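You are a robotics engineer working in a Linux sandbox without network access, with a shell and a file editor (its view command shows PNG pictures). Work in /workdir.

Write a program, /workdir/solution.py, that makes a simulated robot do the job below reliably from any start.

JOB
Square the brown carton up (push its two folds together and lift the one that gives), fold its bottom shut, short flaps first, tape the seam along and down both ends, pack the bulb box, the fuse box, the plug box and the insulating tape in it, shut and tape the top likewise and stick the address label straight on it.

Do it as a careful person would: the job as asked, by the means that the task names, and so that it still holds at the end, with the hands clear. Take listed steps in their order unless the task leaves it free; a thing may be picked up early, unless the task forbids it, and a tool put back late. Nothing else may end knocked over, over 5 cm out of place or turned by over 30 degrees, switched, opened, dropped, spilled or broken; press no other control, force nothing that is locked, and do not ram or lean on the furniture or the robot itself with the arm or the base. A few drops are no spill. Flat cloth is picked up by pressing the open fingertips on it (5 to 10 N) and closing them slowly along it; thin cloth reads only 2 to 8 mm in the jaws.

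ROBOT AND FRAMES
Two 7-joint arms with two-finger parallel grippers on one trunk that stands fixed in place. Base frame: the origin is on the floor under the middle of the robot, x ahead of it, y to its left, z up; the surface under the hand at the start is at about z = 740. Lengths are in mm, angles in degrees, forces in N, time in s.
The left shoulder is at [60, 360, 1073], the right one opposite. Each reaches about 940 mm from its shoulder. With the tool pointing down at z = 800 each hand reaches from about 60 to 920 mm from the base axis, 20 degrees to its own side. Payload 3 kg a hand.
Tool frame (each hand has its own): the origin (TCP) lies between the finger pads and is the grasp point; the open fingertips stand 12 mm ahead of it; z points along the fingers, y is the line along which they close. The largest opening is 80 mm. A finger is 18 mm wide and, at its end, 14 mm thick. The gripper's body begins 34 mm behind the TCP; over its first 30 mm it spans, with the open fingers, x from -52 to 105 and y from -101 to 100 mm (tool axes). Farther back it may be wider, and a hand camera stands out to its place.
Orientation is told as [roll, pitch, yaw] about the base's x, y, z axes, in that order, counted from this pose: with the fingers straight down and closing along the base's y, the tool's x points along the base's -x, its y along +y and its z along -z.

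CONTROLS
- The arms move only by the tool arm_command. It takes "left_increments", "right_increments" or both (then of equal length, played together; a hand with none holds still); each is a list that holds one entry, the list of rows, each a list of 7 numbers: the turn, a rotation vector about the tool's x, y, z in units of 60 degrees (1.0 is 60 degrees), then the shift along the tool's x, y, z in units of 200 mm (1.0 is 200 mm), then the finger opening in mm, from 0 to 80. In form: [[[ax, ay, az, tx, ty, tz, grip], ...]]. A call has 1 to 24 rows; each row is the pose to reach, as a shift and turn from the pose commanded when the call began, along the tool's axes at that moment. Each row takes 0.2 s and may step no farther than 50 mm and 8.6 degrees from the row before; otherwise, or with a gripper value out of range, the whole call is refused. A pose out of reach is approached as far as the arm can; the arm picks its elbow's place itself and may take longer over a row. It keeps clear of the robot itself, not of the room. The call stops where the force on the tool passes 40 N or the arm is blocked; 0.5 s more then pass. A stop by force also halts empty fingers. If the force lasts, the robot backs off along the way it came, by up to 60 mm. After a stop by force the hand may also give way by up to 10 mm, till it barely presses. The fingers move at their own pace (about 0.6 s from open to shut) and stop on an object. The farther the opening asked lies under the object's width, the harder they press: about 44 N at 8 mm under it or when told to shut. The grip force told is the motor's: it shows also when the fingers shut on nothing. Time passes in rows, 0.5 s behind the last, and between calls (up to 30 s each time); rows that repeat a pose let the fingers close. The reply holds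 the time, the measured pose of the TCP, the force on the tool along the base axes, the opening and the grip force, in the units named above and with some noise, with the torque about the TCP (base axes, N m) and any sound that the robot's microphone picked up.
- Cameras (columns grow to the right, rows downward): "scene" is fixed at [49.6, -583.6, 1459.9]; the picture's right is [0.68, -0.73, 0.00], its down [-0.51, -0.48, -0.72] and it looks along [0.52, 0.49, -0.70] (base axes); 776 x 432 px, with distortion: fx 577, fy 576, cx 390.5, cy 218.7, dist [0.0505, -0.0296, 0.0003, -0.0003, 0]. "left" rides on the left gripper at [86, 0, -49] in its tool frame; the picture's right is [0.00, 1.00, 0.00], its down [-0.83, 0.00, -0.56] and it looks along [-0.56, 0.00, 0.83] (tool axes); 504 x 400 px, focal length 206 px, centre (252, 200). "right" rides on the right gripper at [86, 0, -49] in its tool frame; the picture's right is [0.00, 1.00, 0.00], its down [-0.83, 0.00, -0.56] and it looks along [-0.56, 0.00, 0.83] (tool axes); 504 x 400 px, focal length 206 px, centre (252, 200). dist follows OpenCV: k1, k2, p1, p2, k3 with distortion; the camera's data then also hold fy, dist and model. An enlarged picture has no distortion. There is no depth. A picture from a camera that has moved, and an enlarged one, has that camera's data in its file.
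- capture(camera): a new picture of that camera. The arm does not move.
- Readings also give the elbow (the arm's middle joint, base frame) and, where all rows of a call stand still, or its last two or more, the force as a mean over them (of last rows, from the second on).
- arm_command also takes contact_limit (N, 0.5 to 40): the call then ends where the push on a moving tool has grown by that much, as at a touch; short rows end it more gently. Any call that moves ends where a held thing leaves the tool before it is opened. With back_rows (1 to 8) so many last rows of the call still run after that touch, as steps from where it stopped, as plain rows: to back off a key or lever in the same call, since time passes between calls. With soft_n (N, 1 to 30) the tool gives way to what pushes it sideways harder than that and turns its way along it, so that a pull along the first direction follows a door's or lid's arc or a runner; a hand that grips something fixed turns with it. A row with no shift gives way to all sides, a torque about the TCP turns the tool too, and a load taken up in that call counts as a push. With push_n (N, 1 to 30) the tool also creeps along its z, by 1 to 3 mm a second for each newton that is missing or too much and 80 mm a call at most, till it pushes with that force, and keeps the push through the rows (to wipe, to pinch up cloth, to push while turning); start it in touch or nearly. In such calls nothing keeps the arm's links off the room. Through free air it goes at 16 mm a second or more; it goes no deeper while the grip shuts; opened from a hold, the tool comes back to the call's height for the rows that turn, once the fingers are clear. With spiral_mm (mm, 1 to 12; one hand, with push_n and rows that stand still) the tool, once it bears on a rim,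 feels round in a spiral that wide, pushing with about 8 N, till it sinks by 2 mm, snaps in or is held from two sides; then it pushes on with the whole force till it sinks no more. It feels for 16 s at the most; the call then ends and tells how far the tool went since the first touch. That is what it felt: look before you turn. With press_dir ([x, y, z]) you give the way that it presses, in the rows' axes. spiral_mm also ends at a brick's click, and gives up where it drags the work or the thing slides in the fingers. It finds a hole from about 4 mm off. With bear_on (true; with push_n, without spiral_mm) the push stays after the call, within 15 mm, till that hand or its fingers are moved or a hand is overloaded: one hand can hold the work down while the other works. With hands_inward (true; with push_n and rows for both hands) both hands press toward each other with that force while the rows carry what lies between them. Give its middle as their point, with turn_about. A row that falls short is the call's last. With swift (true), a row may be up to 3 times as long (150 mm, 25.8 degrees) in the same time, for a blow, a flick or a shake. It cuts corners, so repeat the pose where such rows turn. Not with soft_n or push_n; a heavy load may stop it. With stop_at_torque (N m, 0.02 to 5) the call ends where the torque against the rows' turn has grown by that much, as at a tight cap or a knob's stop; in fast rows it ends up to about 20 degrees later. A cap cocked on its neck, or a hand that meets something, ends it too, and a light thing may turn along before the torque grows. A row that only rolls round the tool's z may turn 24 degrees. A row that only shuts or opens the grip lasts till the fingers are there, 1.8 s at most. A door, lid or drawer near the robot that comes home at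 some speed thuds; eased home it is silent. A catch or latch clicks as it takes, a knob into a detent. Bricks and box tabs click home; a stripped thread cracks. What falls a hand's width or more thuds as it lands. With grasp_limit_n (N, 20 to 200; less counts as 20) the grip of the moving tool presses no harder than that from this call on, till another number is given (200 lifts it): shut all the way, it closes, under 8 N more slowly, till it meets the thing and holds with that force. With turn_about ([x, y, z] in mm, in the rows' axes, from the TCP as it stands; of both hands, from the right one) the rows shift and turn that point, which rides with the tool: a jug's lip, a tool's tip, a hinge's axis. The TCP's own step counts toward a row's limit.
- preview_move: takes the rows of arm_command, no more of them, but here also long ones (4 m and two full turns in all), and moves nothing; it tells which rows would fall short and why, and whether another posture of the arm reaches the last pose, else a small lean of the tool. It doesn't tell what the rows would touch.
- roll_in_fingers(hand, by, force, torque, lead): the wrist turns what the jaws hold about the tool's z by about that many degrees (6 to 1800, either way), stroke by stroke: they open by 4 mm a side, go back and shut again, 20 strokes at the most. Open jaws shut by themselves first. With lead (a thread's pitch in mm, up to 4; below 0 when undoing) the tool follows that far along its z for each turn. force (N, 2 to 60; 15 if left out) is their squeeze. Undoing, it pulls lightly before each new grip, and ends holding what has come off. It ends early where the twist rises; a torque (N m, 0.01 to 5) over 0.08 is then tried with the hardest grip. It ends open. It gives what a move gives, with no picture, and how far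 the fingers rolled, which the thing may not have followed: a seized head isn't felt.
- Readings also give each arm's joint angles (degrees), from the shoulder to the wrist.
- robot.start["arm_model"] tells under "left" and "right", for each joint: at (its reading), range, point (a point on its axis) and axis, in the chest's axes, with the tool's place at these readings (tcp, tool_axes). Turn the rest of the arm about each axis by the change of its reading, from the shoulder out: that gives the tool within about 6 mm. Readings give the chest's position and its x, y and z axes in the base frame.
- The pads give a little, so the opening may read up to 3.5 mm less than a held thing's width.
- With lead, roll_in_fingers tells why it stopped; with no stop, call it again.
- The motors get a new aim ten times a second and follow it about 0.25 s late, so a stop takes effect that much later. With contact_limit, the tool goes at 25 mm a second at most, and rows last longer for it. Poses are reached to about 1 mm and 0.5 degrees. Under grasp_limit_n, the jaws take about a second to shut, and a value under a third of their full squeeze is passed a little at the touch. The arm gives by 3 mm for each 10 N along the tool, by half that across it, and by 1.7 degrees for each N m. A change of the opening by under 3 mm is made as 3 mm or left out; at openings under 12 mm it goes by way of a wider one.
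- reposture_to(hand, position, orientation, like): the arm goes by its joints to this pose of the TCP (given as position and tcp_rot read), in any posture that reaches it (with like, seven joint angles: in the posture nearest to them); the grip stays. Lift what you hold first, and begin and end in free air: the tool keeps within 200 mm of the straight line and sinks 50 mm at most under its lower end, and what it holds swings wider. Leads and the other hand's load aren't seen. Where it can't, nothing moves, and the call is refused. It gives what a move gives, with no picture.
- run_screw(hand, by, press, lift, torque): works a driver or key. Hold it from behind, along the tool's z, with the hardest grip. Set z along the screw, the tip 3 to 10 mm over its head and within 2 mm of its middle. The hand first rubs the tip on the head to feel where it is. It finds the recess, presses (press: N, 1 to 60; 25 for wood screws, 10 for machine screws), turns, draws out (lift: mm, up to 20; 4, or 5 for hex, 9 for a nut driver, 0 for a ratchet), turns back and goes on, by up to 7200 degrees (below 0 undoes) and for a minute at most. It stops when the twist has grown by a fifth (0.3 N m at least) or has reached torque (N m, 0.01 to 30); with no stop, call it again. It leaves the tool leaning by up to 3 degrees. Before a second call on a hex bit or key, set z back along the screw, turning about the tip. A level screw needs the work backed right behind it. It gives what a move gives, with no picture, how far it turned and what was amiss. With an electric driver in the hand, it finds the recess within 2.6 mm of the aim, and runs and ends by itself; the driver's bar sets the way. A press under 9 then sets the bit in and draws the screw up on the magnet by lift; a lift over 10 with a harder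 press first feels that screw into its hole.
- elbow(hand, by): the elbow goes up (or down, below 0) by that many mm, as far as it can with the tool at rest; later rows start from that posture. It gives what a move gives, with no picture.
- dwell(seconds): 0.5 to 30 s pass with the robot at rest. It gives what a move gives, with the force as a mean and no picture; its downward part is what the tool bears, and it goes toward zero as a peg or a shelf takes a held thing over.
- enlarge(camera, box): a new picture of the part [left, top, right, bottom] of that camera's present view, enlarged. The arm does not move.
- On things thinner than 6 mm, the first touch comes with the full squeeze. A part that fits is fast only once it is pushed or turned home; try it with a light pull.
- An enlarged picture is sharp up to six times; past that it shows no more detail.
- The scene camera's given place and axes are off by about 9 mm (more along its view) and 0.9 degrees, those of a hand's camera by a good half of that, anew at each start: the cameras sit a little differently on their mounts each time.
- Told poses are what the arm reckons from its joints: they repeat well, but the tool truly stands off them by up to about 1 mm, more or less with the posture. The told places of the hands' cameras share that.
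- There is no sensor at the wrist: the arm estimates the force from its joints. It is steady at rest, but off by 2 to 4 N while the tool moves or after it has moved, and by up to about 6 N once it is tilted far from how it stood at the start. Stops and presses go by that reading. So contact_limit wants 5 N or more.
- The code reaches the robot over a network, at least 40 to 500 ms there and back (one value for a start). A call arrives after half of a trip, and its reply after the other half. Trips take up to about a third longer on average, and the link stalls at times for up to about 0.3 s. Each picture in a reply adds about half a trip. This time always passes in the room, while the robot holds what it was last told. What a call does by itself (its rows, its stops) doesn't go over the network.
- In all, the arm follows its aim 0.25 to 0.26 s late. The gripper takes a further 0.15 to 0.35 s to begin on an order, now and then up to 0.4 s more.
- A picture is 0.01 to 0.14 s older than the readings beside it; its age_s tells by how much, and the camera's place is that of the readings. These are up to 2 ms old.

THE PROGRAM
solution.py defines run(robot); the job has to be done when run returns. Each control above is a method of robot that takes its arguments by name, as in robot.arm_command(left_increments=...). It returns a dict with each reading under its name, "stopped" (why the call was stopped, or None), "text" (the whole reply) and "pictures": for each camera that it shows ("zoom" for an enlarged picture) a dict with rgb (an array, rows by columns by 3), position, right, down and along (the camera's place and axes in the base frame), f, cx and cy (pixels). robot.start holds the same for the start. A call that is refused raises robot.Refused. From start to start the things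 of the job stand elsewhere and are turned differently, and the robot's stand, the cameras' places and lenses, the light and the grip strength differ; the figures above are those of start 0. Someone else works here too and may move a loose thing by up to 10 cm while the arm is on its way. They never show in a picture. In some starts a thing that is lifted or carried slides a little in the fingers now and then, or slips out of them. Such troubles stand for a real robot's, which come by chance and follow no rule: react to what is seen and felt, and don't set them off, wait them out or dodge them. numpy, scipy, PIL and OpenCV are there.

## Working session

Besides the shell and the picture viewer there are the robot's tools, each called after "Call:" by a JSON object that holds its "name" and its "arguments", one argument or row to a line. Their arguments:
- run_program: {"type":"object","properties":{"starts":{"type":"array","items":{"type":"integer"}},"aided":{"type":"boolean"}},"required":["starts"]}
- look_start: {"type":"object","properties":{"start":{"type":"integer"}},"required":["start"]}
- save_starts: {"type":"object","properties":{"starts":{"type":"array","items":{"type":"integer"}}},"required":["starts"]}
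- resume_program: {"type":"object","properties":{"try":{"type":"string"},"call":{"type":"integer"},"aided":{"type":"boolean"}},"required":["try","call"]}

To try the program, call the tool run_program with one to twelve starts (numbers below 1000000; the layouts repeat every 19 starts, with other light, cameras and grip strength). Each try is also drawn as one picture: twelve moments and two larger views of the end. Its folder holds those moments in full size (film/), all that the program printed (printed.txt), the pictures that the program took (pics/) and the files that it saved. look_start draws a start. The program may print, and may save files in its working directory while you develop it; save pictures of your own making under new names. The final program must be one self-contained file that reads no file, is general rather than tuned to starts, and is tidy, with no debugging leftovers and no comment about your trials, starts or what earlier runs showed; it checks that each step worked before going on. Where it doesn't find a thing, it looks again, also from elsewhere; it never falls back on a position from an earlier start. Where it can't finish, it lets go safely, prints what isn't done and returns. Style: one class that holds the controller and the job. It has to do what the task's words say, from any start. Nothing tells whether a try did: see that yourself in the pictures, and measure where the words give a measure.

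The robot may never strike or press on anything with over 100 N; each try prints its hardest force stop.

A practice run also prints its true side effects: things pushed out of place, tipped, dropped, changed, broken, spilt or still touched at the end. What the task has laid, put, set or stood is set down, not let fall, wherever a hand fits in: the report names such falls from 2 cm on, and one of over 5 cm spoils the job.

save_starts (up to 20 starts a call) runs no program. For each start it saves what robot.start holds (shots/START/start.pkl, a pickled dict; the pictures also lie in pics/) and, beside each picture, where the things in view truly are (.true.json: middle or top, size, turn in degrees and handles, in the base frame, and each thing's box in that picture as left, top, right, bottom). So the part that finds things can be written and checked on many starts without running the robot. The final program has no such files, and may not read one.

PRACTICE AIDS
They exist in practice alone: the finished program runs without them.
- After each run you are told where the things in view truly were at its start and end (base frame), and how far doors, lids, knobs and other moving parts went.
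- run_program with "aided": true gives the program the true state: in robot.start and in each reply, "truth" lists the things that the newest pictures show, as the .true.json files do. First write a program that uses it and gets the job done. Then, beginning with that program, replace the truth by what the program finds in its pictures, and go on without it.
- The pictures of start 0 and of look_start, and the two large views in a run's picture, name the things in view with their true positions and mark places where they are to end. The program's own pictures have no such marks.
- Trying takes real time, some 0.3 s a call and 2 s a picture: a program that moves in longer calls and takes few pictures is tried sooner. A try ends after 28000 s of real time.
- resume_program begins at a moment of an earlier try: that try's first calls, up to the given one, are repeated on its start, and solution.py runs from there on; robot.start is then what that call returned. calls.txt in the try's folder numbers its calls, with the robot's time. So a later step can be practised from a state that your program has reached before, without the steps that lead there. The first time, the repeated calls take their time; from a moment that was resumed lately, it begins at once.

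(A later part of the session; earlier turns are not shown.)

```bash
cd /workdir && sed -n 1,200p src/d_job.py; python3 mk.py last=1
```

```text
    # ------------------------------------------------------------------ where to work

    def frame_of(self, across):
        """The carton's place, with the yaw of the way ahead: along its length, or across it."""
        x, y, yaw = self.places['carton']
        return vec(x, y, wrap(yaw + 90 * across, 180))

    def station(self, outline, depth, works, arriving, gap=(25, 4), turns=(-10, 0, 10, 20, 30)):
        """The best place for the carton.  There its outline is clear of other things, it has so much depth of
        desk on the robot's side, and the arms can do the works, even if it comes to stand a little off.  Works are
        legs laid out round the origin, or functions that rate places.  Arriving rates the way to one place."""
        def rated(work, places, tries):
            return work(places) if callable(work) else self.rate(work, places, tries)[0]

        here = self.places['carton']
        xs = np.arange(self.desk + depth - 10, self.places['leaflet'][0] - 80, 15)
        ys = self.places['leaflet'][1] + np.arange(-240, 241, 24)
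        places = np.array([*itertools.product(xs, ys, turns), self.frame_of(True), self.frame_of(False)])
        costs = (penalty(self.room_on_way(outline, places, places, 1), *gap)
                 + penalty(places[:, 0] - self.desk - depth, 15, -15) + NO_GO * (np.abs(places[:, 2]) > 55)
                 + 0.01 * np.linalg.norm(places[:, :2] - here[:2], axis=1) + 0.02 * np.abs(places[:, 2]))
        for work in works:
            fit = costs < min(NO_GO, costs.min() + 40)
            costs[~fit] += NO_GO
            if fit.any():
                costs[fit] += rated(work, places[fit], 20)
        least, best = 2 * NO_GO, None
        for index in costs.argsort()[:80]:
            if costs[index] > min(least - 4, NO_GO):
                break
            way = arriving(places[index])
            if way < NO_GO and costs[index] + way < least:
                around = places[index] + np.array([(4, 4, 3), (4, -4, -3), (-4, 4, -3), (-4, -4, 3)])
                risk = np.mean(sum(rated(work, around, 40) for work in works) >= NO_GO)
                if costs[index] + way + 40 * risk < least:
                    least, best = costs[index] + way + 40 * risk, places[index]
        if best is None:
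            raise RuntimeError('no room on the desk')
        return best

    def room_on_way(self, outline, starts, ends, count=10, name='carton'):
        """The least gap between an outline of a thing and the others, on straight ways."""
        places = np.linspace(*np.broadcast_arrays(starts, ends), count)
        return gaps(laid_out(outline + 10 * UP, places), self.obstacles(name)).min((0, -1))

    def way_cost(self, outline, start, end):
        """How near the carton comes to other things on its way."""
        return penalty(self.room_on_way(outline, start, end), 20, min(5, self.room_on_way(outline, start, start) - 3))

    def work(self, legs, **outcome):
        """Runs legs on the carton and measures what came of it.  If they are cut short, the hands go back."""
        self.stage(legs)
        try:
            self.play(legs)
        except RuntimeError as trouble:
            print(f'Backing off: {trouble}')
            self.retrace()
            self.see_carton({}, outcome)
        else:
            self.see_carton(outcome, {})

    def cost_of(self, legs, but=('carton',)):
        return self.rate(legs, [ORIGIN], 40, but=but)[0][0]

    @staticmethod
    def circle(radius):
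        return np.array([radius * ring / 4 * heading(turn)
                         for ring in (1, 2, 3, 4) for turn in range(0, 360, 60 // ring)])

    @staticmethod
    def rectangle(ahead, aside):
        shares = np.linspace(-1, 1, 11)
        return np.array([(ahead * a, aside * b, 0) for a in shares for b in shares])

    # ------------------------------------------------------------------ squaring

    @staticmethod
    def fold_pose(hand, opened, lift, lean, force, slide):
        """The fingers' sides on one fold of the lying carton.  Its walls are opened by an angle, its long
        lower wall is lifted by another, and the corner that it stands on has slid so far to the right."""
        corner = vec(0, -35 - slide, TABLE + 3.2)
        folds = {'left': corner + 2 * HALF_LENGTH * vec(0, cos(lift), sin(lift)),
                 'right': corner + 2 * HALF_WIDTH * vec(0, -cos(opened - lift), sin(opened - lift))}
        axes = leaning(hand, lean[hand == 'right']) @ yawed(90 * SIDE[hand])
        squeeze = SIDE[hand] * unit(folds['right'] - folds['left']) * force / 2.75
        spot = vec(-8.7 - 3.3 * min(1, 1.3 * sin(min(opened, 90))), 0, 9.5 if hand == 'left' else 5)
        return touching(folds[hand] + squeeze, axes, spot, 40)

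    def squaring(self):
        """Push the two folds together and lift the one that gives, past square, for the card springs back."""
        def over(hand, height):
            return shifted(self.fold_pose(hand, 2, 0, (0, 0), -14, 0), height * UP)

        def away(hand, aside, height):
            return shifted(self.fold_pose(hand, 90, 11, (38, 0), -4, 145), vec(0, SIDE[hand] * aside, height))

        def arc(rows, step, wait=0):
            return both(self.fold_pose, rows, step=step, turn=4, wait=wait)

        return [both(over, [(140,), (16,)], step=25), both(over, [(0,)], step=4, hold=1),
                both(self.fold_pose, [(2, 0, (0, 0), 31, 0)], step=3),
                arc([(4, 0, (0, 0), 31, 0), (7, 0, (0, 0), 28, 0), (10, 0, (0, 0), 22, 0), (15, 1, (0, 0), 14, 0),
                     (20, 2, (0, 0), 8, 0)], 4),
                arc([(30, 5, (3, 0), 5, 10), (50, 12, (10, 0), 2, 40), (70, 22, (18, 0), 2, 70),
                     (90, 32, (26, 0), 1, 100), (110, 38, (35, 0), 1, 120), (120, 40, (40, 0), 1, 130),
                     (133, 47, (47, 7), 1, 130)], 8, 20),
                arc([(120, 40, (40, 0), 1, 130), (100, 28, (40, 0), 0, 140), (90, 20, (38, 0), 0, 145)], 8),
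                arc([(90, 11, (38, 0), 0, 145)], 5),
                both(away, [(0, 0), (16, 3)], step=4), both(away, [(30, 60), (45, 170)], step=20)]

    def dragging(self, start, end):
        """Slide the flat carton under the fingertips of both hands."""
        across = heading(90 - (start[2] + end[2]) / 2)
        flat = placed(self.shape_of('carton'), (0, 0, -90))

        def press(hand, place, height, apart, nearer):
            spot = np.clip(SIDE[hand] * apart * across + nearer * np.cross(UP, across), (-100, -160, 0), (100, 160, 0))
            spot += TABLE * UP
            top = 50 - 50 * ray_depths(spot + 50 * UP, spot + vec(20, 0, 0) * [[-1], [0], [1]], flat).min()
            return touching(place * (1, 1, 0) + yawed(place[2]) @ spot + (top + height) * UP,
                            yawed(-90 * SIDE[hand]) @ FINGERS_DOWN @ about(LEFT, 4), vec(0, 0, 12.5), 12)

        def legs(*spread):
            return [both(press, [(start, 130, *spread), (start, 15, *spread)]),
                    both(press, [(start, -3.5, *spread)], step=4, hold=1),
                    both(press, [(place, -3.5, *spread) for place in np.linspace(start, end, 7)], step=5),
                    both(press, [(end, 15, *spread)], step=6), both(press, [(end, 130, *spread)])]

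        return min((legs(apart, nearer) for apart in (140, 115) for nearer in (0, 55)), key=self.cost_of)

    def room_to_slide(self, starts, ends):
        """The flat carton's least gap from other things and from the desk's edge, on straight ways."""
        return np.minimum(self.room_on_way(self.rectangle(126, 187), starts, ends),
                          np.minimum(starts, ends)[..., 0] - self.desk - 50)

    def next_slide(self, here, goal):
        """Where to slide the flat carton first on a free way to the goal; None if there is no such way."""
        needed = min(self.room_to_slide(here, here) - 2, 6)
        if self.room_to_slide(here, goal) < needed:
            vias = (here + goal) / 2 + np.random.default_rng(3).normal(size=(400, 3)) * (45, 60, 25)
            vias = vias[self.room_to_slide(here, vias) > needed]
            rooms = self.room_to_slide(vias, goal)
            if not (rooms > needed).any():
                return None
            goal = vias[(np.minimum(rooms, 20) - 0.02 * np.abs(vias - goal).sum(1) - NO_GO * (rooms < needed)).argmax()]
        return here + (goal - here) / np.ceil(abs(goal[2] - here[2]) / 50 + 1e-6)

    def square_up(self):
        works = [self.squaring(), at_place(self.standing_up(ORIGIN, ORIGIN)[:2], (0, -70, 0))]
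        for _ in range(8):
            here = vec(*self.places['carton'][:2], wrap(self.places['carton'][2] + 90))

            def sliding(place):
                if np.abs(place - here).max() < 1:
                    return 0
                end = self.next_slide(here, place)
                return NO_GO if end is None else 8 + 5 * (np.abs(end - place).max() > 1)

            goal = self.station(self.rectangle(126, 187), 85, works, sliding, (8, -8))
            if np.abs(goal - here).max() < 1:
                break
            end = self.next_slide(here, goal)
            self.work(self.dragging(here, end), place=end - (0, 0, 90))
        else:
            raise RuntimeError('the flat carton does not slide')
        self.work(at_place(self.squaring(), here), place=here - 70 * heading(here[2] + 90) - (0, 0, 90), skew=0)
        if 12 < abs(self.skew) < 80:
            raise RuntimeError('the carton did not stay square')
        return abs(self.skew) < 12

    # ------------------------------------------------------------------ turning the carton

    @staticmethod
    def pad_pose(hand, place, level, half, lean, tilt, offset):
        """The edge of the outer finger's pad on a side wall; the offset from the middle tilts with the hand."""
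        turn = yawed(place[2]) @ about(LEFT, tilt)
        point = vec(place[0], place[1], level) + turn @ (offset + SIDE[hand] * half * LEFT)
        return touching(point, turn @ leaning(hand, lean), vec(0, SIDE[hand] * 40, 12), 80)

    def standing_up(self, start, end):
        """Take the lying carton by its end walls and stand it on its far flaps."""
        low, high = MIDDLE_LEVEL['lying'], MIDDLE_LEVEL['inverted']
        grip = HALF_LENGTH - 0.5

        def pads(hand, place, level, half, tilt):
            return self.pad_pose(hand, place, level, half, 40, tilt, about(LEFT, 15) @ UP * 47)

        swing = [(start + share * (end - start), TABLE + (low - TABLE) * cos(90 * share)
                  + (high - TABLE) * sin(90 * share) + (22 if share < 1 else 10), grip, 90 * share - 15)
                 for share in np.linspace(0, 1, 10)]
        return [both(pads, [(start, low + 100, 130, -15), (start, low, 130, -15)]),
                both(pads, [(start, low, grip, -15)], step=4, hold=2), both(pads, swing, step=20, turn=5),
                both(pads, [(end, high, grip, 75)], step=4, hold=1), both(pads, [(end, high, 126, 75)], step=5),
                both(pads, [(end, high + 150, 135, 75), (end, high + 170, 145, 55)])]

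    def stand_up(self):
        start = self.frame_of(True)
        end = self.station(self.circle(140), 85, [self.short_folding('inverted'), self.standing_up(ORIGIN, ORIGIN)[3:]],
                           lambda place: self.cost_of(self.standing_up(start, place))
                           + self.way_cost(self.rectangle(120, 114), start, place))
```

```bash
cd /workdir && sed -n 54,147p src/c2_find.py; sed -n 163,187p src/c2_find.py; sed -n 220,240p src/c2_find.py
```

```text
    def survey(self):
        """Looks the desk over with both hands, finds the things and how the cameras sit on their mounts."""
        self.things = {'unknown': [solid((600, 0, 820), (400, 900, 80)), solid((950, 0, 900), (280, 900, 150))]}
        if not self.places:
            self.play([{hand: [(self.aim[hand][0] + vec(-100, 0, 70), FINGERS_DOWN, 80)] for hand in HANDS}])
        tour = [('right', (480, -270, 740), 470, 0, 85), ('right', (520, -520, 760), 420, 10, 85),
                ('right', (650, -270, 780), 460, 55, 56), ('right', (700, -270, 800), 470, 0, 50),
                ('right', (650, -270, 780), 460, -55, 56), ('left', (450, 20, 740), 470, 0, 85),
                ('left', (620, -50, 780), 460, 35, 56), ('left', (700, -120, 800), 470, -30, 50),
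                ('left', (580, -130, 780), 460, -90, 56)]
        spare = [('left', (520, 220, 740), 470, 0, 80), ('right', (560, -100, 740), 470, 30, 75),
                 ('right', (420, -450, 740), 470, -20, 80)]
        views = []
        for stops in (tour, spare):
            for hand, target, *way in stops:
                self.perform([{hand: [self.camera_pose(target, *way)]}])
                views += [self.look(hand), self.look(hand, [solid(target, ORIGIN)], 0.48 * way[0])]
            missing = self.find_things(views)
            if not missing:
                break
        else:
            raise RuntimeError('cannot find the ' + ' or the '.join(missing))
        del self.things['unknown']
        for hand, name in (('right', 'tape gun'), ('left', 'bulb box')):
            target = (self.places[name] + self.places['carton']) / 2 * (1, 1, 0) + TABLE * UP
            self.perform([{hand: [self.camera_pose(target, 240, 0, 75)]}])
            views.append(self.look(hand))
        self.calibrate(views, list(self.places))
        self.desk = self.desk_edge(views[0])
        return True

    def find_things(self, views):
        """Finds the things roughly, sets the cameras right by them, and finds them again.  Gives what is missing."""
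        areas = {'leaflet': ((780, -200, 0), (250, 300), 25, 25), 'tape gun': ((500, -350, 0), (280, 400), 180, 12),
                 'carton': ((500, -150, -90), (280, 400), 90, 25), 'label': ((600, 50, 0), (300, 400), 90, 16)}
        areas.update({name: ((520, 50, 0), (320, 430), 0 if 'tape' in name else 90, 13) for name in GOODS})
        wide = views[::2]
        steep = [view for view in wide if view['axes'][2, 2] < -0.95]
        known = []
        for name, area in areas.items():
            found = self.search(wide if name == 'leaflet' else steep, self.shape_of(name), *area, known, 8)
            self.note(name, max(found, key=lambda hit: hit[0])[1])
            known += placed(self.shape_of(name), self.places[name]) * (name != 'carton')
        self.calibrate(views, ['carton', 'tape gun', 'label', 'bulb box', 'fuse box', 'insulating tape'])
        missing = []
        for name, (_, _, turn, step) in areas.items():
            others = [part for other in areas if other != name
                      for part in placed(self.shape_of(other), self.places[other])]
            reach = {'leaflet': (50, 200), 'tape gun': 200}.get(name, 2 * step)
            _, place = self.locate(views, self.shape_of(name), self.places[name], reach,
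                                   15 if name in ('leaflet', 'carton', 'label') else turn, step, others)
            if place is None:
                missing.append(name)
            else:
                self.note(name, place)
        if 'carton' not in missing:
            self.note('carton', self.short_wall_left(steep, self.places['carton']))
        return missing

    def calibrate(self, views, names):
        """Fits the cameras' mounts and the places of the named things to the views, all together."""
        shapes = [self.shape_of(name) for name in names]

        def build(values):
            solids = [part for shape, place in zip(shapes, values[12:].reshape(-1, 3)) for part in placed(shape, place)]
            return solids, {'left': values[:6], 'right': values[6:12]}

        start = np.concatenate([self.mounts[hand] for hand in HANDS] + [self.places[name] for name in names])
        values = self.fit(views, build, start, [4, 4, 7, 0.4, 0.4, 0.4] * 2 + [15, 15, 8] * len(names),
                          reaches=(16, 12, 8, 5, 3, 3))[0]
        self.mounts = build(values)[1]
        for name, place in zip(names, values[12:].reshape(-1, 3)):
            self.note(name, place)

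    def short_wall_left(self, views, place):
        """The flat carton's place, turned so that its dark slits lie where the shape has them."""
        def darkness(yaw):
            lines = [solid((x, y, 10), ORIGIN) for x in np.arange(-47, -26.0) for y in (-110, -90, -70, 70, 90, 110)]
            points = next(stacked(placed(lines, (*place[:2], yaw))))
            levels = np.array([self.sample(view['rgb'], self.project(view, points)[None])[0].sum(1) for view in views])
            levels = levels.reshape(len(views), -1, 6)
            return np.mean(1 - (levels.min(1) + 1) / (np.median(levels, 1) + 1))

        return vec(*place[:2], wrap(max((place[2], place[2] + 180), key=darkness)))

    def desk_edge(self, view):
        """How far ahead of the robot the desk begins."""
        xs = np.arange(180, 600.0, 3)
        ys = np.linspace(self.places['tape gun'][1], self.places['label'][1], 40)
        points = np.array([[(x, y, TABLE) for x in xs] for y in ys])
        wood = np.nan_to_num(self.sample(self.likeness(view, 'wood'), self.project(view, points))) > 0.3
        runs = cv2.erode(wood.astype(np.uint8), np.ones((1, 5), np.uint8), anchor=(0, 0))
        return np.percentile(xs[runs.argmax(1)][runs.any(1)], 35)

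    def find_again(self, name):
        """Looks from above, and then from round about, for a loose thing that is not where it was.  It may have
        come to lie on another side."""
        before = self.places[name]
        self.things.pop(name, None)
        views = []
        for azimuth, elevation, reach in ((0, 85, 170), (-55, 65, 280), (55, 65, 400)):
            hand = self.face(vec(*before[:2], TABLE), (380, 440), azimuth + vec(-20, 0, 20), (elevation,))
            views += [self.look(hand), self.look(hand, [solid((*before[:2], TABLE), ORIGIN)], 220)]
            if name in GOODS and self.find_inside(views, name):
                self.jumbled = True
                return
            others = self.obstacles('carton') + placed(self.shape_of('carton'), self.places['carton'])
            turn = {'insulating tape': 0, 'tape gun': 180, 'label': 180}.get(name, 90)
            hits = [(*self.locate(views, self.shape_of(name, lie), before, reach, turn, 13, others), lie)
                    for lie in ways_to_lie(name)]
            quality, place, lie = max(hits, key=lambda hit: hit[0] * (1.3 if hit[2] == self.lies.get(name) else 1))
            if quality > 0.2 and (azimuth or (quality > 0.3 and lie == self.lies.get(name))):
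                break
        if quality < 0.12:
            self.note(name, before)
            raise RuntimeError('cannot find the ' + name)
        self.lies[name] = lie
        self.note(name, place)

                    return self.note_carton(**state)
        raise RuntimeError('cannot find the carton')

    def note_carton(self, stance, place, skew, flaps):
        self.stance, self.skew, self.flaps = stance, skew, vec(*flaps)
        self.note('carton', place)

    def measure_carton(self, views, reach, turn, stance, place, skew, flaps):
        """Fits the carton's place, its skew and its upper flaps to the views.  Gives how well, and these."""
        def build(values):
            return placed(carton_shape(stance, values[3], values[4:]), values[:3]), None

        flat = skew > 80
        spread = (15, 15, 8, 0.01 if flat else 4, *[0.01 if flat or np.allclose(flaps, SHUT, 0, 1) else 10] * 4)
        hits = self.search(views, carton_shape(stance, skew, flaps), place, reach, turn, 12)
        fits = [self.fit(views, build, [*found, skew, *flaps], spread, self.obstacles('carton'), (14, 9, 5, 3))
                for _, found in [(0, place)] + hits]
        return max(((good.sum() / (seen.sum() + 20), dict(stance=stance, place=v[:3], skew=v[3], flaps=v[4:]))
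                    for v, seen, good in fits), key=lambda fit: fit[0], default=(0, None))
```

Call:
{"name": "run_program", "arguments": {
  "starts": [149],
  "aided": true
}}

```text
start 149: the program ran to its end; ended at 206 s after 96 calls; force stops 0; side effects: none; picture: runs/112_start149/film.png
truly, at the start (base frame, mm): brown carton middle [476.0, -148.0, 742.0], turned -96.0 degrees; bulb box middle [393.0, 10.0, 760.0], turned -4.0 degrees; brown carton inside top [431.0, -143.0, 818.0], turned -96.0 degrees; fuse box middle [368.0, 87.0, 752.0], turned -72.0 degrees; plug box middle [477.0, 128.0, 760.0], turned 150.0 degrees; insulating tape middle [503.0, 10.0, 749.0], turned 90.0 degrees; address label middle [608.0, 75.0, 815.0], turned -90.0 degrees; brown carton back wall middle [459.0, -297.0, 751.0], turned to 178.0 degrees (shut 90.0, open 0.0); brown carton back top flap middle [548.0, -307.0, 751.0], turned to 0.0 degrees (shut 90.0, open 0.0); brown carton right wall middle [455.0, -332.0, 744.0], turned to 2.0 degrees (shut 90.0, open 0.0); brown carton right top flap middle [540.0, -341.0, 744.0], turned to -0.0 degrees (shut 90.0, open 0.0); brown carton back bottom flap middle [371.0, -287.0, 751.0], turned to 0.0 degrees (shut 90.0, open 0.0); label feeder middle [634.0, 75.0, 777.0], turned -90.0 degrees; brown carton front top flap middle [564.0, -158.0, 742.0], turned to 0.0 degrees (shut 90.0, open 0.0); brown carton left wall middle [480.0, -113.0, 748.0], turned to 2.0 degrees (shut 90.0, open 0.0); brown carton left top flap middle [564.0, -122.0, 748.0], turned to 0.0 degrees (shut 90.0, open 0.0)
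truly, at the end (base frame, mm): brown carton middle [534.0, -299.0, 742.0], turned -69.0 degrees; bulb box middle [353.0, -27.0, 760.0], turned -5.0 degrees; brown carton inside top [492.0, -316.0, 818.0], turned -69.0 degrees; fuse box middle [368.0, 87.0, 752.0], turned -72.0 degrees; plug box middle [477.0, 128.0, 760.0], turned 150.0 degrees; insulating tape middle [503.0, 10.0, 749.0], turned 90.0 degrees; address label middle [608.0, 75.0, 815.0], turned -90.0 degrees; brown carton back bottom flap middle [455.0, -342.0, 895.0], turned to 0.0 degrees (shut 90.0, open 0.0); brown carton back wall middle [538.0, -309.0, 895.0], turned to 94.1 degrees (shut 90.0, open 0.0); brown carton back top flap middle [620.0, -277.0, 895.0], turned to 0.0 degrees (shut 90.0, open 0.0); brown carton right bottom flap middle [498.0, -439.0, 818.0], turned to -0.0 degrees (shut 90.0, open 0.0); brown carton left wall middle [495.0, -200.0, 819.0], turned to 85.9 degrees (shut 90.0, open 0.0); brown carton left bottom flap middle [416.0, -231.0, 819.0], turned to 0.0 degrees (shut 90.0, open 0.0); brown carton left top flap middle [574.0, -169.0, 819.0], turned to 0.0 degrees (shut 90.0, open 0.0); brown carton right wall middle [577.0, -408.0, 818.0], turned to 85.9 degrees (shut 90.0, open 0.0); brown carton right top flap middle [656.0, -377.0, 818.0], turned to -0.0 degrees (shut 90.0, open 0.0)
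truly, parts that move: brown carton back wall turns from 90 (shut) to 0 (open) degrees: 178 at the start, 45.7 to 178 on the way, 94.1 at the end; brown carton back top flap turns from 90 (shut) to 0 (open) degrees: 0 at the start, 0 to 0 on the way, 0 at the end; brown carton right wall turns from 90 (shut) to 0 (open) degrees: 2 at the start, 2 to 134.3 on the way, 85.9 at the end; brown carton right top flap turns from 90 (shut) to 0 (open) degrees: -0 at the start, -0 to -0 on the way, -0 at the end; brown carton back bottom flap turns from 90 (shut) to 0 (open) degrees: 0 at the start, 0 to 0 on the way, 0 at the end; brown carton front top flap turns from 90 (shut) to 0 (open) degrees: 0 at the start, 0 to 0.1 on the way, 0.1 at the end; brown carton left wall turns from 90 (shut) to 0 (open) degrees: 2 at the start, 2 to 134.3 on the way, 85.9 at the end; brown carton left top flap turns from 90 (shut) to 0 (open) degrees: 0 at the start, 0 to 0 on the way, 0 at the end
```

```bash
cd /workdir && sed -n '55,110p' runs/112_start149/log.txt | grep -v " repostu\| enlarge" | cut -c1-260; ls runs/111_start149/pics | tr '\n' ' ' | sed 's/[0-9]*_[a-z]*.json//g'
```

```text
58 arm_com t91   |l [434 -107 897] [0 19 0] F[1 1 0] T[-0.28 0.16 -0.07] w79.9 g0 q[37 28 11 105 10 61 42]
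59 capture t0 {'camera': 'left'} 
# survey layout 1 desk 300.0 tape gun[1.8 2.7 0.5]
# PHASE 1 squaring the carton
# station [510 -230.6 20 ]
64 arm_com t112   |l [493 -113 778] [0 4 -90] F[0 1 1] T[-0.16 0.06 -0.05] w12.5 g0 q[34 43 15 102 -21 40 -28] |r [441 -335 780] [0 4 90] F[1 1 0] T[-0.11 -0.03 0.1] w12.0 g0 q[0 15 0 156 -24 10 -66]
65 arm_com t114   |l [494 -112 762] [0 4 -90] F[0 2 8] T[-0.04 0.3 -0.07] w12.5 g0 q[34 45 15 101 -21 39 -28] |r [442 -335 766] [0 4 90] F[-2 0 15] T[0.07 -0.04 -0.05] w12.0 g0 q[2 18 -2 155 -26 7 -64]
66 arm_com t120   |l [484 -120 762] [0 4 -90] F[-1 -1 8] T[-0.12 0.1 0.06] w12.2 g0 q[35 45 15 101 -22 39 -27] |r [531 -342 766] [0 4 90] F[-8 0 14] T[0.1 -0.23 0.24] w11.8 g0 q[-4 25 5 140 -21 16 -71]
67 arm_com t121   |l [484 -120 762] [0 4 -90] F[-1 2 9] T[-0.21 0.04 -0.01] w12.2 g0 q[35 45 15 101 -22 39 -27] |r [535 -342 766] [0 4 90] F[-9 0 13] T[0.01 -0.23 0.17] w12.0 g0 q[-5 26 5 139 -21 16 -71]
68 arm_com t123   |l [484 -119 777] [0 4 -90] F[1 0 -2] T[-0.15 0.17 -0.22] w12.5 g0 q[34 44 15 102 -21 40 -27] |r [536 -342 780] [0 4 90] F[0 -2 -1] T[0.36 -0.05 0.08] w12.0 g0 q[-5 23 6 139 -20 18 -71]
69 arm_com t125   |l [484 -119 891] [0 4 -90] F[2 0 0] T[-0.11 0.36 0.02] w12.5 g0 q[32 31 19 104 -16 51 -30] |r [536 -342 894] [0 4 90] F[0 1 -2] T[-0.18 -0.03 0.04] w12.0 g0 q[-10 6 12 142 -9 34 -80]
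73 arm_com t132   |l [451 -119 1087] [0 6 -62] F[0 -2 1] T[0.04 -0.02 -0.16] w79.9 g0 q[30 16 24 95 -8 76 -6] |r [443 -338 1086] [0 6 58] F[0 0 0] T[0.07 -0.17 0.08] w79.9 g0 q[20 -28 -13 143 -12 69 -45]
# carton lying [506.3 -232.2 -68.7] moved [-3.7 -1.6 1.3] err [0 0 0] skew 88.0 [0 0 -0 0] ly0.91 ly0.91 W2/178/2 F0/-/0/0 z742.0 tilt0
# station [506.3 -232.2 21.3]
79 arm_com t149   |l [434 -47 769] [0 0 -69] F[0 1 0] T[-0.26 -0.02 -0.06] w40.1 g0 q[30 34 15 124 -20 25 -8] |r [578 -417 770] [0 0 111] F[-1 0 1] T[-0.03 -0.19 -0.04] w40.1 g0 q[-14 29 6 131 -9 20 -111]
80 arm_com t151   |l [434 -47 753] [0 0 -69] F[-1 -1 1] T[0.07 0.07 -0.1] w40.1 g0 q[31 36 14 123 -21 23 -7] |r [579 -418 753] [0 0 111] F[-1 0 1] T[-0.19 -0.21 -0.01] w40.1 g0 q[-13 32 6 130 -10 19 -110]
81 arm_com t153   |l [436 -52 753] [-1 1 -69] F[-12 28 11] T[-0.06 0.47 -0.2] w40.3 g2 q[31 37 14 121 -20 26 -8] |r [576 -413 756] [0 1 111] F[9 -26 -2] T[-0.18 -0.14 0.14] w40.1 g0 q[-12 31 5 131 -10 18 -109]
82 arm_com t156   |l [435 -50 758] [0 0 -69] F[-2 9 -1] T[0.0 0.14 -0.1] w40.1 g0 q[31 35 14 123 -20 25 -7] |r [575 -408 795] [0 0 111] F[3 -11 -2] T[0.04 -0.37 -0.04] w40.1 g0 q[-14 25 8 133 -9 22 -110]
83 arm_com t162   |l [485 -177 866] [0 -28 -69] F[0 2 0] T[-0.03 0.14 -0.09] w40.1 g0 q[27 36 23 115 -16 6 -10] |r [588 -440 879] [0 0 111] F[0 -3 -2] T[0.0 0.0 0.04] w40.1 g0 q[-19 15 10 131 -5 35 -117]
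84 arm_com t165   |l [506 -232 902] [0 -47 -68] F[-2 4 1] T[-0.18 0.07 -0.06] w40.1 g1 q[26 43 27 109 -17 -12 -12] |r [574 -407 897] [0 -7 111] F[0 -2 0] T[0.2 -0.08 0.03] w40.1 g0 q[-20 12 14 131 5 40 -122]
85 dwell t185 {'seconds': 20}  |l [506 -232 902] [0 -47 -68] F[-1 3 1] T[-0.17 0.08 -0.07] w40.1 g0 q[25 43 27 109 -17 -12 -12] |r [575 -407 896] [0 -7 111] F[0 -2 0] T[0.18 -0.13 0.04] w40.1 g0 q[-20 12 14 131 5 40 -122]
86 arm_com t189   |l [492 -193 818] [0 -38 -68] F[2 0 -2] T[-0.09 0.22 -0.12] w40.1 g0 q[29 46 21 112 -17 -11 -12] |r [595 -458 890] [0 0 111] F[0 0 1] T[-0.11 -0.11 0.0] w40.1 g0 q[-20 15 9 128 -4 37 -119]
87 arm_com t191   |l [488 -185 785] [0 -38 -68] F[3 2 1] T[-0.09 0.41 -0.1] w40.1 g0 q[30 50 19 112 -17 -14 -13] |r [587 -437 896] [0 0 111] F[0 -2 1] T[0.14 -0.15 0.16] w40.1 g0 q[-19 13 10 131 -4 37 -117]
88 arm_com t193   |l [482 -168 788] [0 -38 -68] F[2 0 2] T[0.14 0.27 -0.08] w40.1 g0 q[29 48 19 116 -17 -16 -13] |r [593 -454 899] [0 0 111] F[-1 0 1] T[0.15 -0.23 0.11] w40.1 g0 q[-20 14 10 129 -4 38 -118]
89 arm_com t196   |l [471 -141 954] [0 -38 -68] F[3 2 1] T[-0.16 0.41 -0.18] w40.1 g0 q[5 26 42 128 -19 -2 -10] |r [604 -480 1066] [0 0 111] F[0 -1 0] T[0.03 -0.22 0.04] w40.1 g0 q[-22 2 9 117 0 61 -124]
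94 arm_com t205   |l [464 -172 1108] [0 -1 -62] F[2 1 -1] T[-0.2 0.16 -0.04] w79.9 g0 q[38 21 18 86 -7 73 -5] |r [456 -418 1109] [0 -1 58] F[2 -1 0] T[0.25 0.13 0.12] w79.9 g0 q[-7 -28 -2 141 0 66 -66]
# carton lying [536.3 -305 -68.6] moved [4.5 -7.6 0.1] err [0.3 -1 0.4] skew 4.4 [4 2 -4 -1] ly0.75 W86/94/86 F-/-0/0/0 z742.0 tilt0
# PHASE 2 standing it up
 000_left.png  000_right.png  000_scene.png  006_right.png  007_zoom.png  011_right.png  012_zoom.png  015_right.png  016_zoom.png  021_right.png  022_zoom.png  027_right.png  028_zoom.png  037_left.png  038_zoom.png  043_left.png  045_zoom.png  050_left.png  051_zoom.png  056_left.png  057_zoom.png  065_right.png  073_left.png  092_zoom.png  093_zoom.png  110_zoom.png  111_zoom.png  127_zoom.png  128_zoom.png  144_zoom.png  145_zoom.png  160_zoom.png  161_zoom.png 
```

```bash
cd /workdir && python3 - <<'E'
import cv2,numpy as np,glob
d='runs/111_start149/'
fs=[d+'pics/'+f for f in('073_left.png','092_zoom.png','110_zoom.png')]+sorted(glob.glob(d+'film/*'))[5:8]
print(fs)
ims=[cv2.resize(cv2.imread(f),(560,400)) for f in fs]
cv2.imwrite('v/a.png',np.vstack([np.hstack(ims[:3]),np.hstack(ims[3:6])]))
E
sed -n '76,92p' runs/111_start149/calls.txt | tr '\n' ';'
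```

```text
['runs/111_start149/pics/073_left.png', 'runs/111_start149/pics/092_zoom.png', 'runs/111_start149/pics/110_zoom.png', 'runs/111_start149/film/05_98s.png', 'runs/111_start149/film/06_120s.png', 'runs/111_start149/film/07_149s.png']
76 148.6 s reposture_to;77 150.4 s reposture_to;78 152.3 s reposture_to;79 155.1 s arm_command;80 156.7 s arm_command;81 158.4 s arm_command;82 160.6 s arm_command;83 161.7 s arm_command;84 163.9 s reposture_to;85 165.4 s reposture_to;86 167.1 s reposture_to;87 168.7 s reposture_to;88 169.8 s arm_command;89 170.1 s enlarge;90 170.6 s enlarge;91 179.4 s reposture_to;92 181.5 s reposture_to;
```

View /workdir/v/a.png

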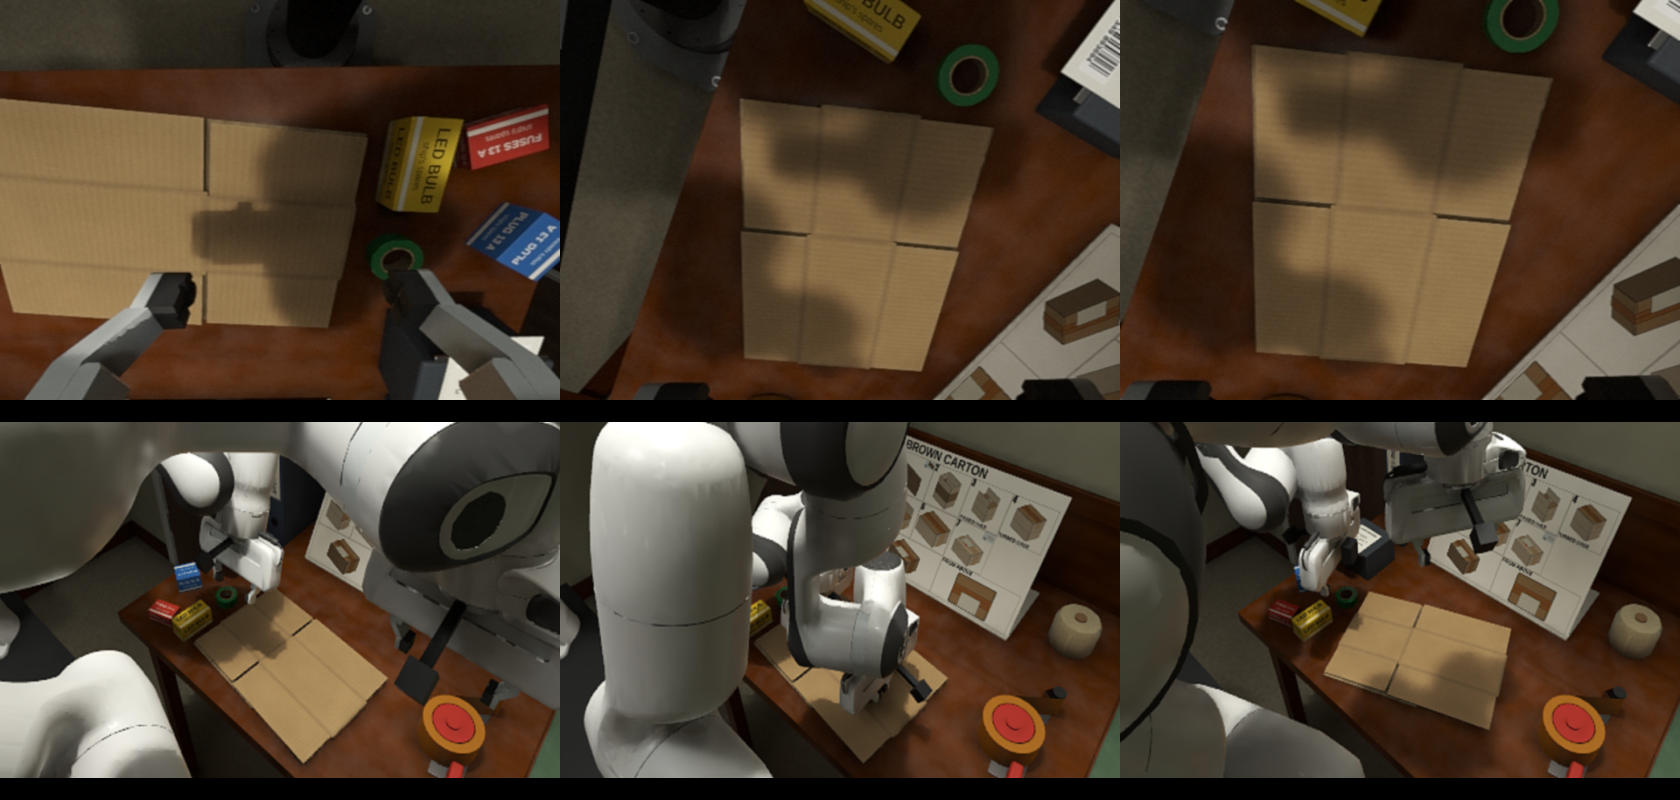

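```bash
cd /workdir && sed -n '385,480p' runs/111_start142/calls.txt | awk '{printf "%s:%s:%s ", $1,int($2),substr($4,1,3)}'; echo; ls runs/111_start142/pics/*.png | tail -22 | xargs -n1 basename | tr '\n' ' '; python3 - <<'E'
import cv2,numpy as np,glob
fs=sorted(glob.glob('runs/111_start142/pics/*.png'))[-16:]
ims=[cv2.putText(cv2.resize(cv2.imread(f),(400,317)),f[-13:-4],(5,15),0,0.5,(0,255,255),1) for f in fs]
cv2.imwrite('v/a.png',np.vstack([np.hstack(ims[i:i+4]) for i in range(0,16,4)]))
E
grep -n "def play" -A62 src/b_motion.py; grep -n "def lower" -A14 src/b_motion.py src/d_job.py
```

```text
385:893:rep 386:895:rep 387:897:rep 388:899:rep 389:901:rep 390:903:rep 391:905:arm 392:905:enl 393:907:arm 394:909:arm 395:912:arm 396:914:arm 397:916:rep 398:917:rep 399:919:rep 400:921:rep 401:922:rep 402:924:rep 403:925:rep 404:927:rep 405:928:rep 406:930:rep 407:932:rep 408:933:arm 409:934:cap 410:941:arm 411:943:arm 412:945:arm 413:947:dwe 414:951:arm 415:953:rep 416:954:rep 417:956:rep 418:958:rep 419:959:rep 420:961:rep 421:963:rep 422:964:rep 423:966:rep 424:967:rep 425:969:rep 426:970:rep 427:972:arm 428:972:cap 429:979:arm 430:981:arm 431:983:arm 432:986:arm 433:988:rep 434:990:rep 435:991:rep 436:993:rep 437:996:rep 438:998:rep 439:1000:arm 440:1000:enl 441:1001:enl 442:1005:rep 443:1007:rep 444:1009:rep 445:1011:rep 446:1013:rep 447:1015:rep 448:1016:arm 449:1016:enl 450:1019:arm 451:1020:arm 452:1022:arm 453:1023:arm 454:1026:rep 455:1028:rep 456:1031:rep 457:1032:rep 458:1035:rep 459:1037:rep 460:1038:arm 461:1039:cap 462:1039:enl 463:1054:rep 464:1056:rep 465:1059:rep 466:1061:rep 467:1063:arm 468:1065:arm 469:1068:arm 470:1071:arm 471:1072:arm 472:1075:rep 473:1077:rep 474:1079:rep 475:1081:arm 476:1082:enl 477:1082:enl 478:1115:rep 479:1117:rep 480:1119:rep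 
353_zoom.png 359_zoom.png 368_right.png 372_right.png 377_zoom.png 389_right.png 393_right.png 398_zoom.png 408_left.png 416_zoom.png 425_right.png 430_right.png 438_zoom.png 456_right.png 476_right.png 488_zoom.png 489_zoom.png 497_zoom.png 510_left.png 511_zoom.png 526_zoom.png 527_zoom.png 57:    def play(self, legs):
58-        """Runs the legs.  If the last of several is out of reach, each hand goes as far as it can."""
59-        for leg in legs:
60-            if self.move(**leg):
61-                continue
62-            if self.now['stopped'] or leg is legs[0] or leg is not legs[-1]:
63-                raise RuntimeError(self.now['stopped'] or 'a pose is out of reach')
64-            for hand in leg.keys() & HANDS:
65-                if not self.move(**{hand: leg[hand]}):
66-                    self.move(**{hand: [shifted(self.aim[hand], 80 * UP)]})
67-
68-    def grip(self, hand, opening, **options):
69-        self.play([{hand: [shifted(self.aim[hand], 0, opening)], 'hold': 4, 'options': options}])
70-
71-    def lower(self, hand, pose, limit, step=8):
72-        """Moves to a pose unless something is in the way.  The joints' friction can feign a touch, so one counts
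73-        only if it is felt again at the same spot."""
74-        for again in range(5):
75-            before = self.aim[hand][0]
76-            if self.move(step=step, hold=2, options={'contact_limit': limit + 3 * bool(again)}, **{hand: [pose]}):
77-                return True
78-            if again and np.linalg.norm(self.aim[hand][0] - before) < 4:
79-                break
80-            step = 3
81-        return False
82-
83-    def feel(self, hand, poses, felt):
84-        """Steps through the poses till felt(change of the force, change of the opening).  Gives that pose's number."""
85-        force, opening = vec(*self.now[hand + '_force']), self.opening(hand)
86-        for number, pose in enumerate(poses):
87-            self.play([{hand: [pose], 'step': 3, 'hold': 2}])
88-            if felt(self.now[hand + '_force'] - force, self.opening(hand) - opening):
89-                return number
90-        raise RuntimeError('the hand feels nothing where it should')
91-
92-    def retrace(self):
93-        """Takes the hands back along the way they came since they were staged."""
94-        for _, rows in itertools.groupby(self.trail[::-1], lambda row: [row[hand][2] for hand in HANDS]):
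95-            rows = list(rows)
96-            self.move(hold=3, **{hand: [shifted(self.aim[hand], 0, rows[0][hand][2])] for hand in HANDS})
97-            if not self.move(**{hand: [row[hand] for row in rows] for hand in HANDS}):
98-                self.rise()
99-                break
100-        self.trail = []
101-
102-    def rise(self):
103-        """Takes the hands a little off the carton and straight up."""
104-        for hand in HANDS[::-1]:
105-            pose = self.aim[hand]
106-            if (pose[0][2] + hand_spheres(80)[:, :3] @ pose[1][2]).min() < 1040:
107-                away = 15 * unit((pose[0] - self.places['carton']) * (1, 1, 0))
108-                self.move(step=10, **{hand: [shifted(pose, away), shifted(pose, away + 150 * UP)]})
109-        self.trail = []
110-
111-    def reposture(self, hand, angles, pose=None):
112-        position, axes = pose[:2] if pose else (part[0] for part in self.forward(hand, angles[None])[:2])
113-        turn = roll_pitch_yaw(axes @ FINGERS_DOWN)
114-        self.now = self.robot.reposture_to(hand=hand, position=position.tolist(), orientation=turn.tolist(),
115-                                           like=angles.tolist())
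116-        reached = self.pose(hand) if self.now['stopped'] else (position, axes)
117-        self.aim = dict(self.aim, **{hand: (*reached, self.aim[hand][2])})
118-        self.trail = []
119-        if self.now['stopped']:
src/b_motion.py:71:    def lower(self, hand, pose, limit, step=8):
src/b_motion.py-72-        """Moves to a pose unless something is in the way.  The joints' friction can feign a touch, so one counts
src/b_motion.py-73-        only if it is felt again at the same spot."""
src/b_motion.py-74-        for again in range(5):
src/b_motion.py-75-            before = self.aim[hand][0]
src/b_motion.py-76-            if self.move(step=step, hold=2, options={'contact_limit': limit + 3 * bool(again)}, **{hand: [pose]}):
src/b_motion.py-77-                return True
src/b_motion.py-78-            if again and np.linalg.norm(self.aim[hand][0] - before) < 4:
src/b_motion.py-79-                break
src/b_motion.py-80-            step = 3
src/b_motion.py-81-        return False
src/b_motion.py-82-
src/b_motion.py-83-    def feel(self, hand, poses, felt):
src/b_motion.py-84-        """Steps through the poses till felt(change of the force, change of the opening).  Gives that pose's number."""
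src/b_motion.py-85-        force, opening = vec(*self.now[hand + '_force']), self.opening(hand)
```

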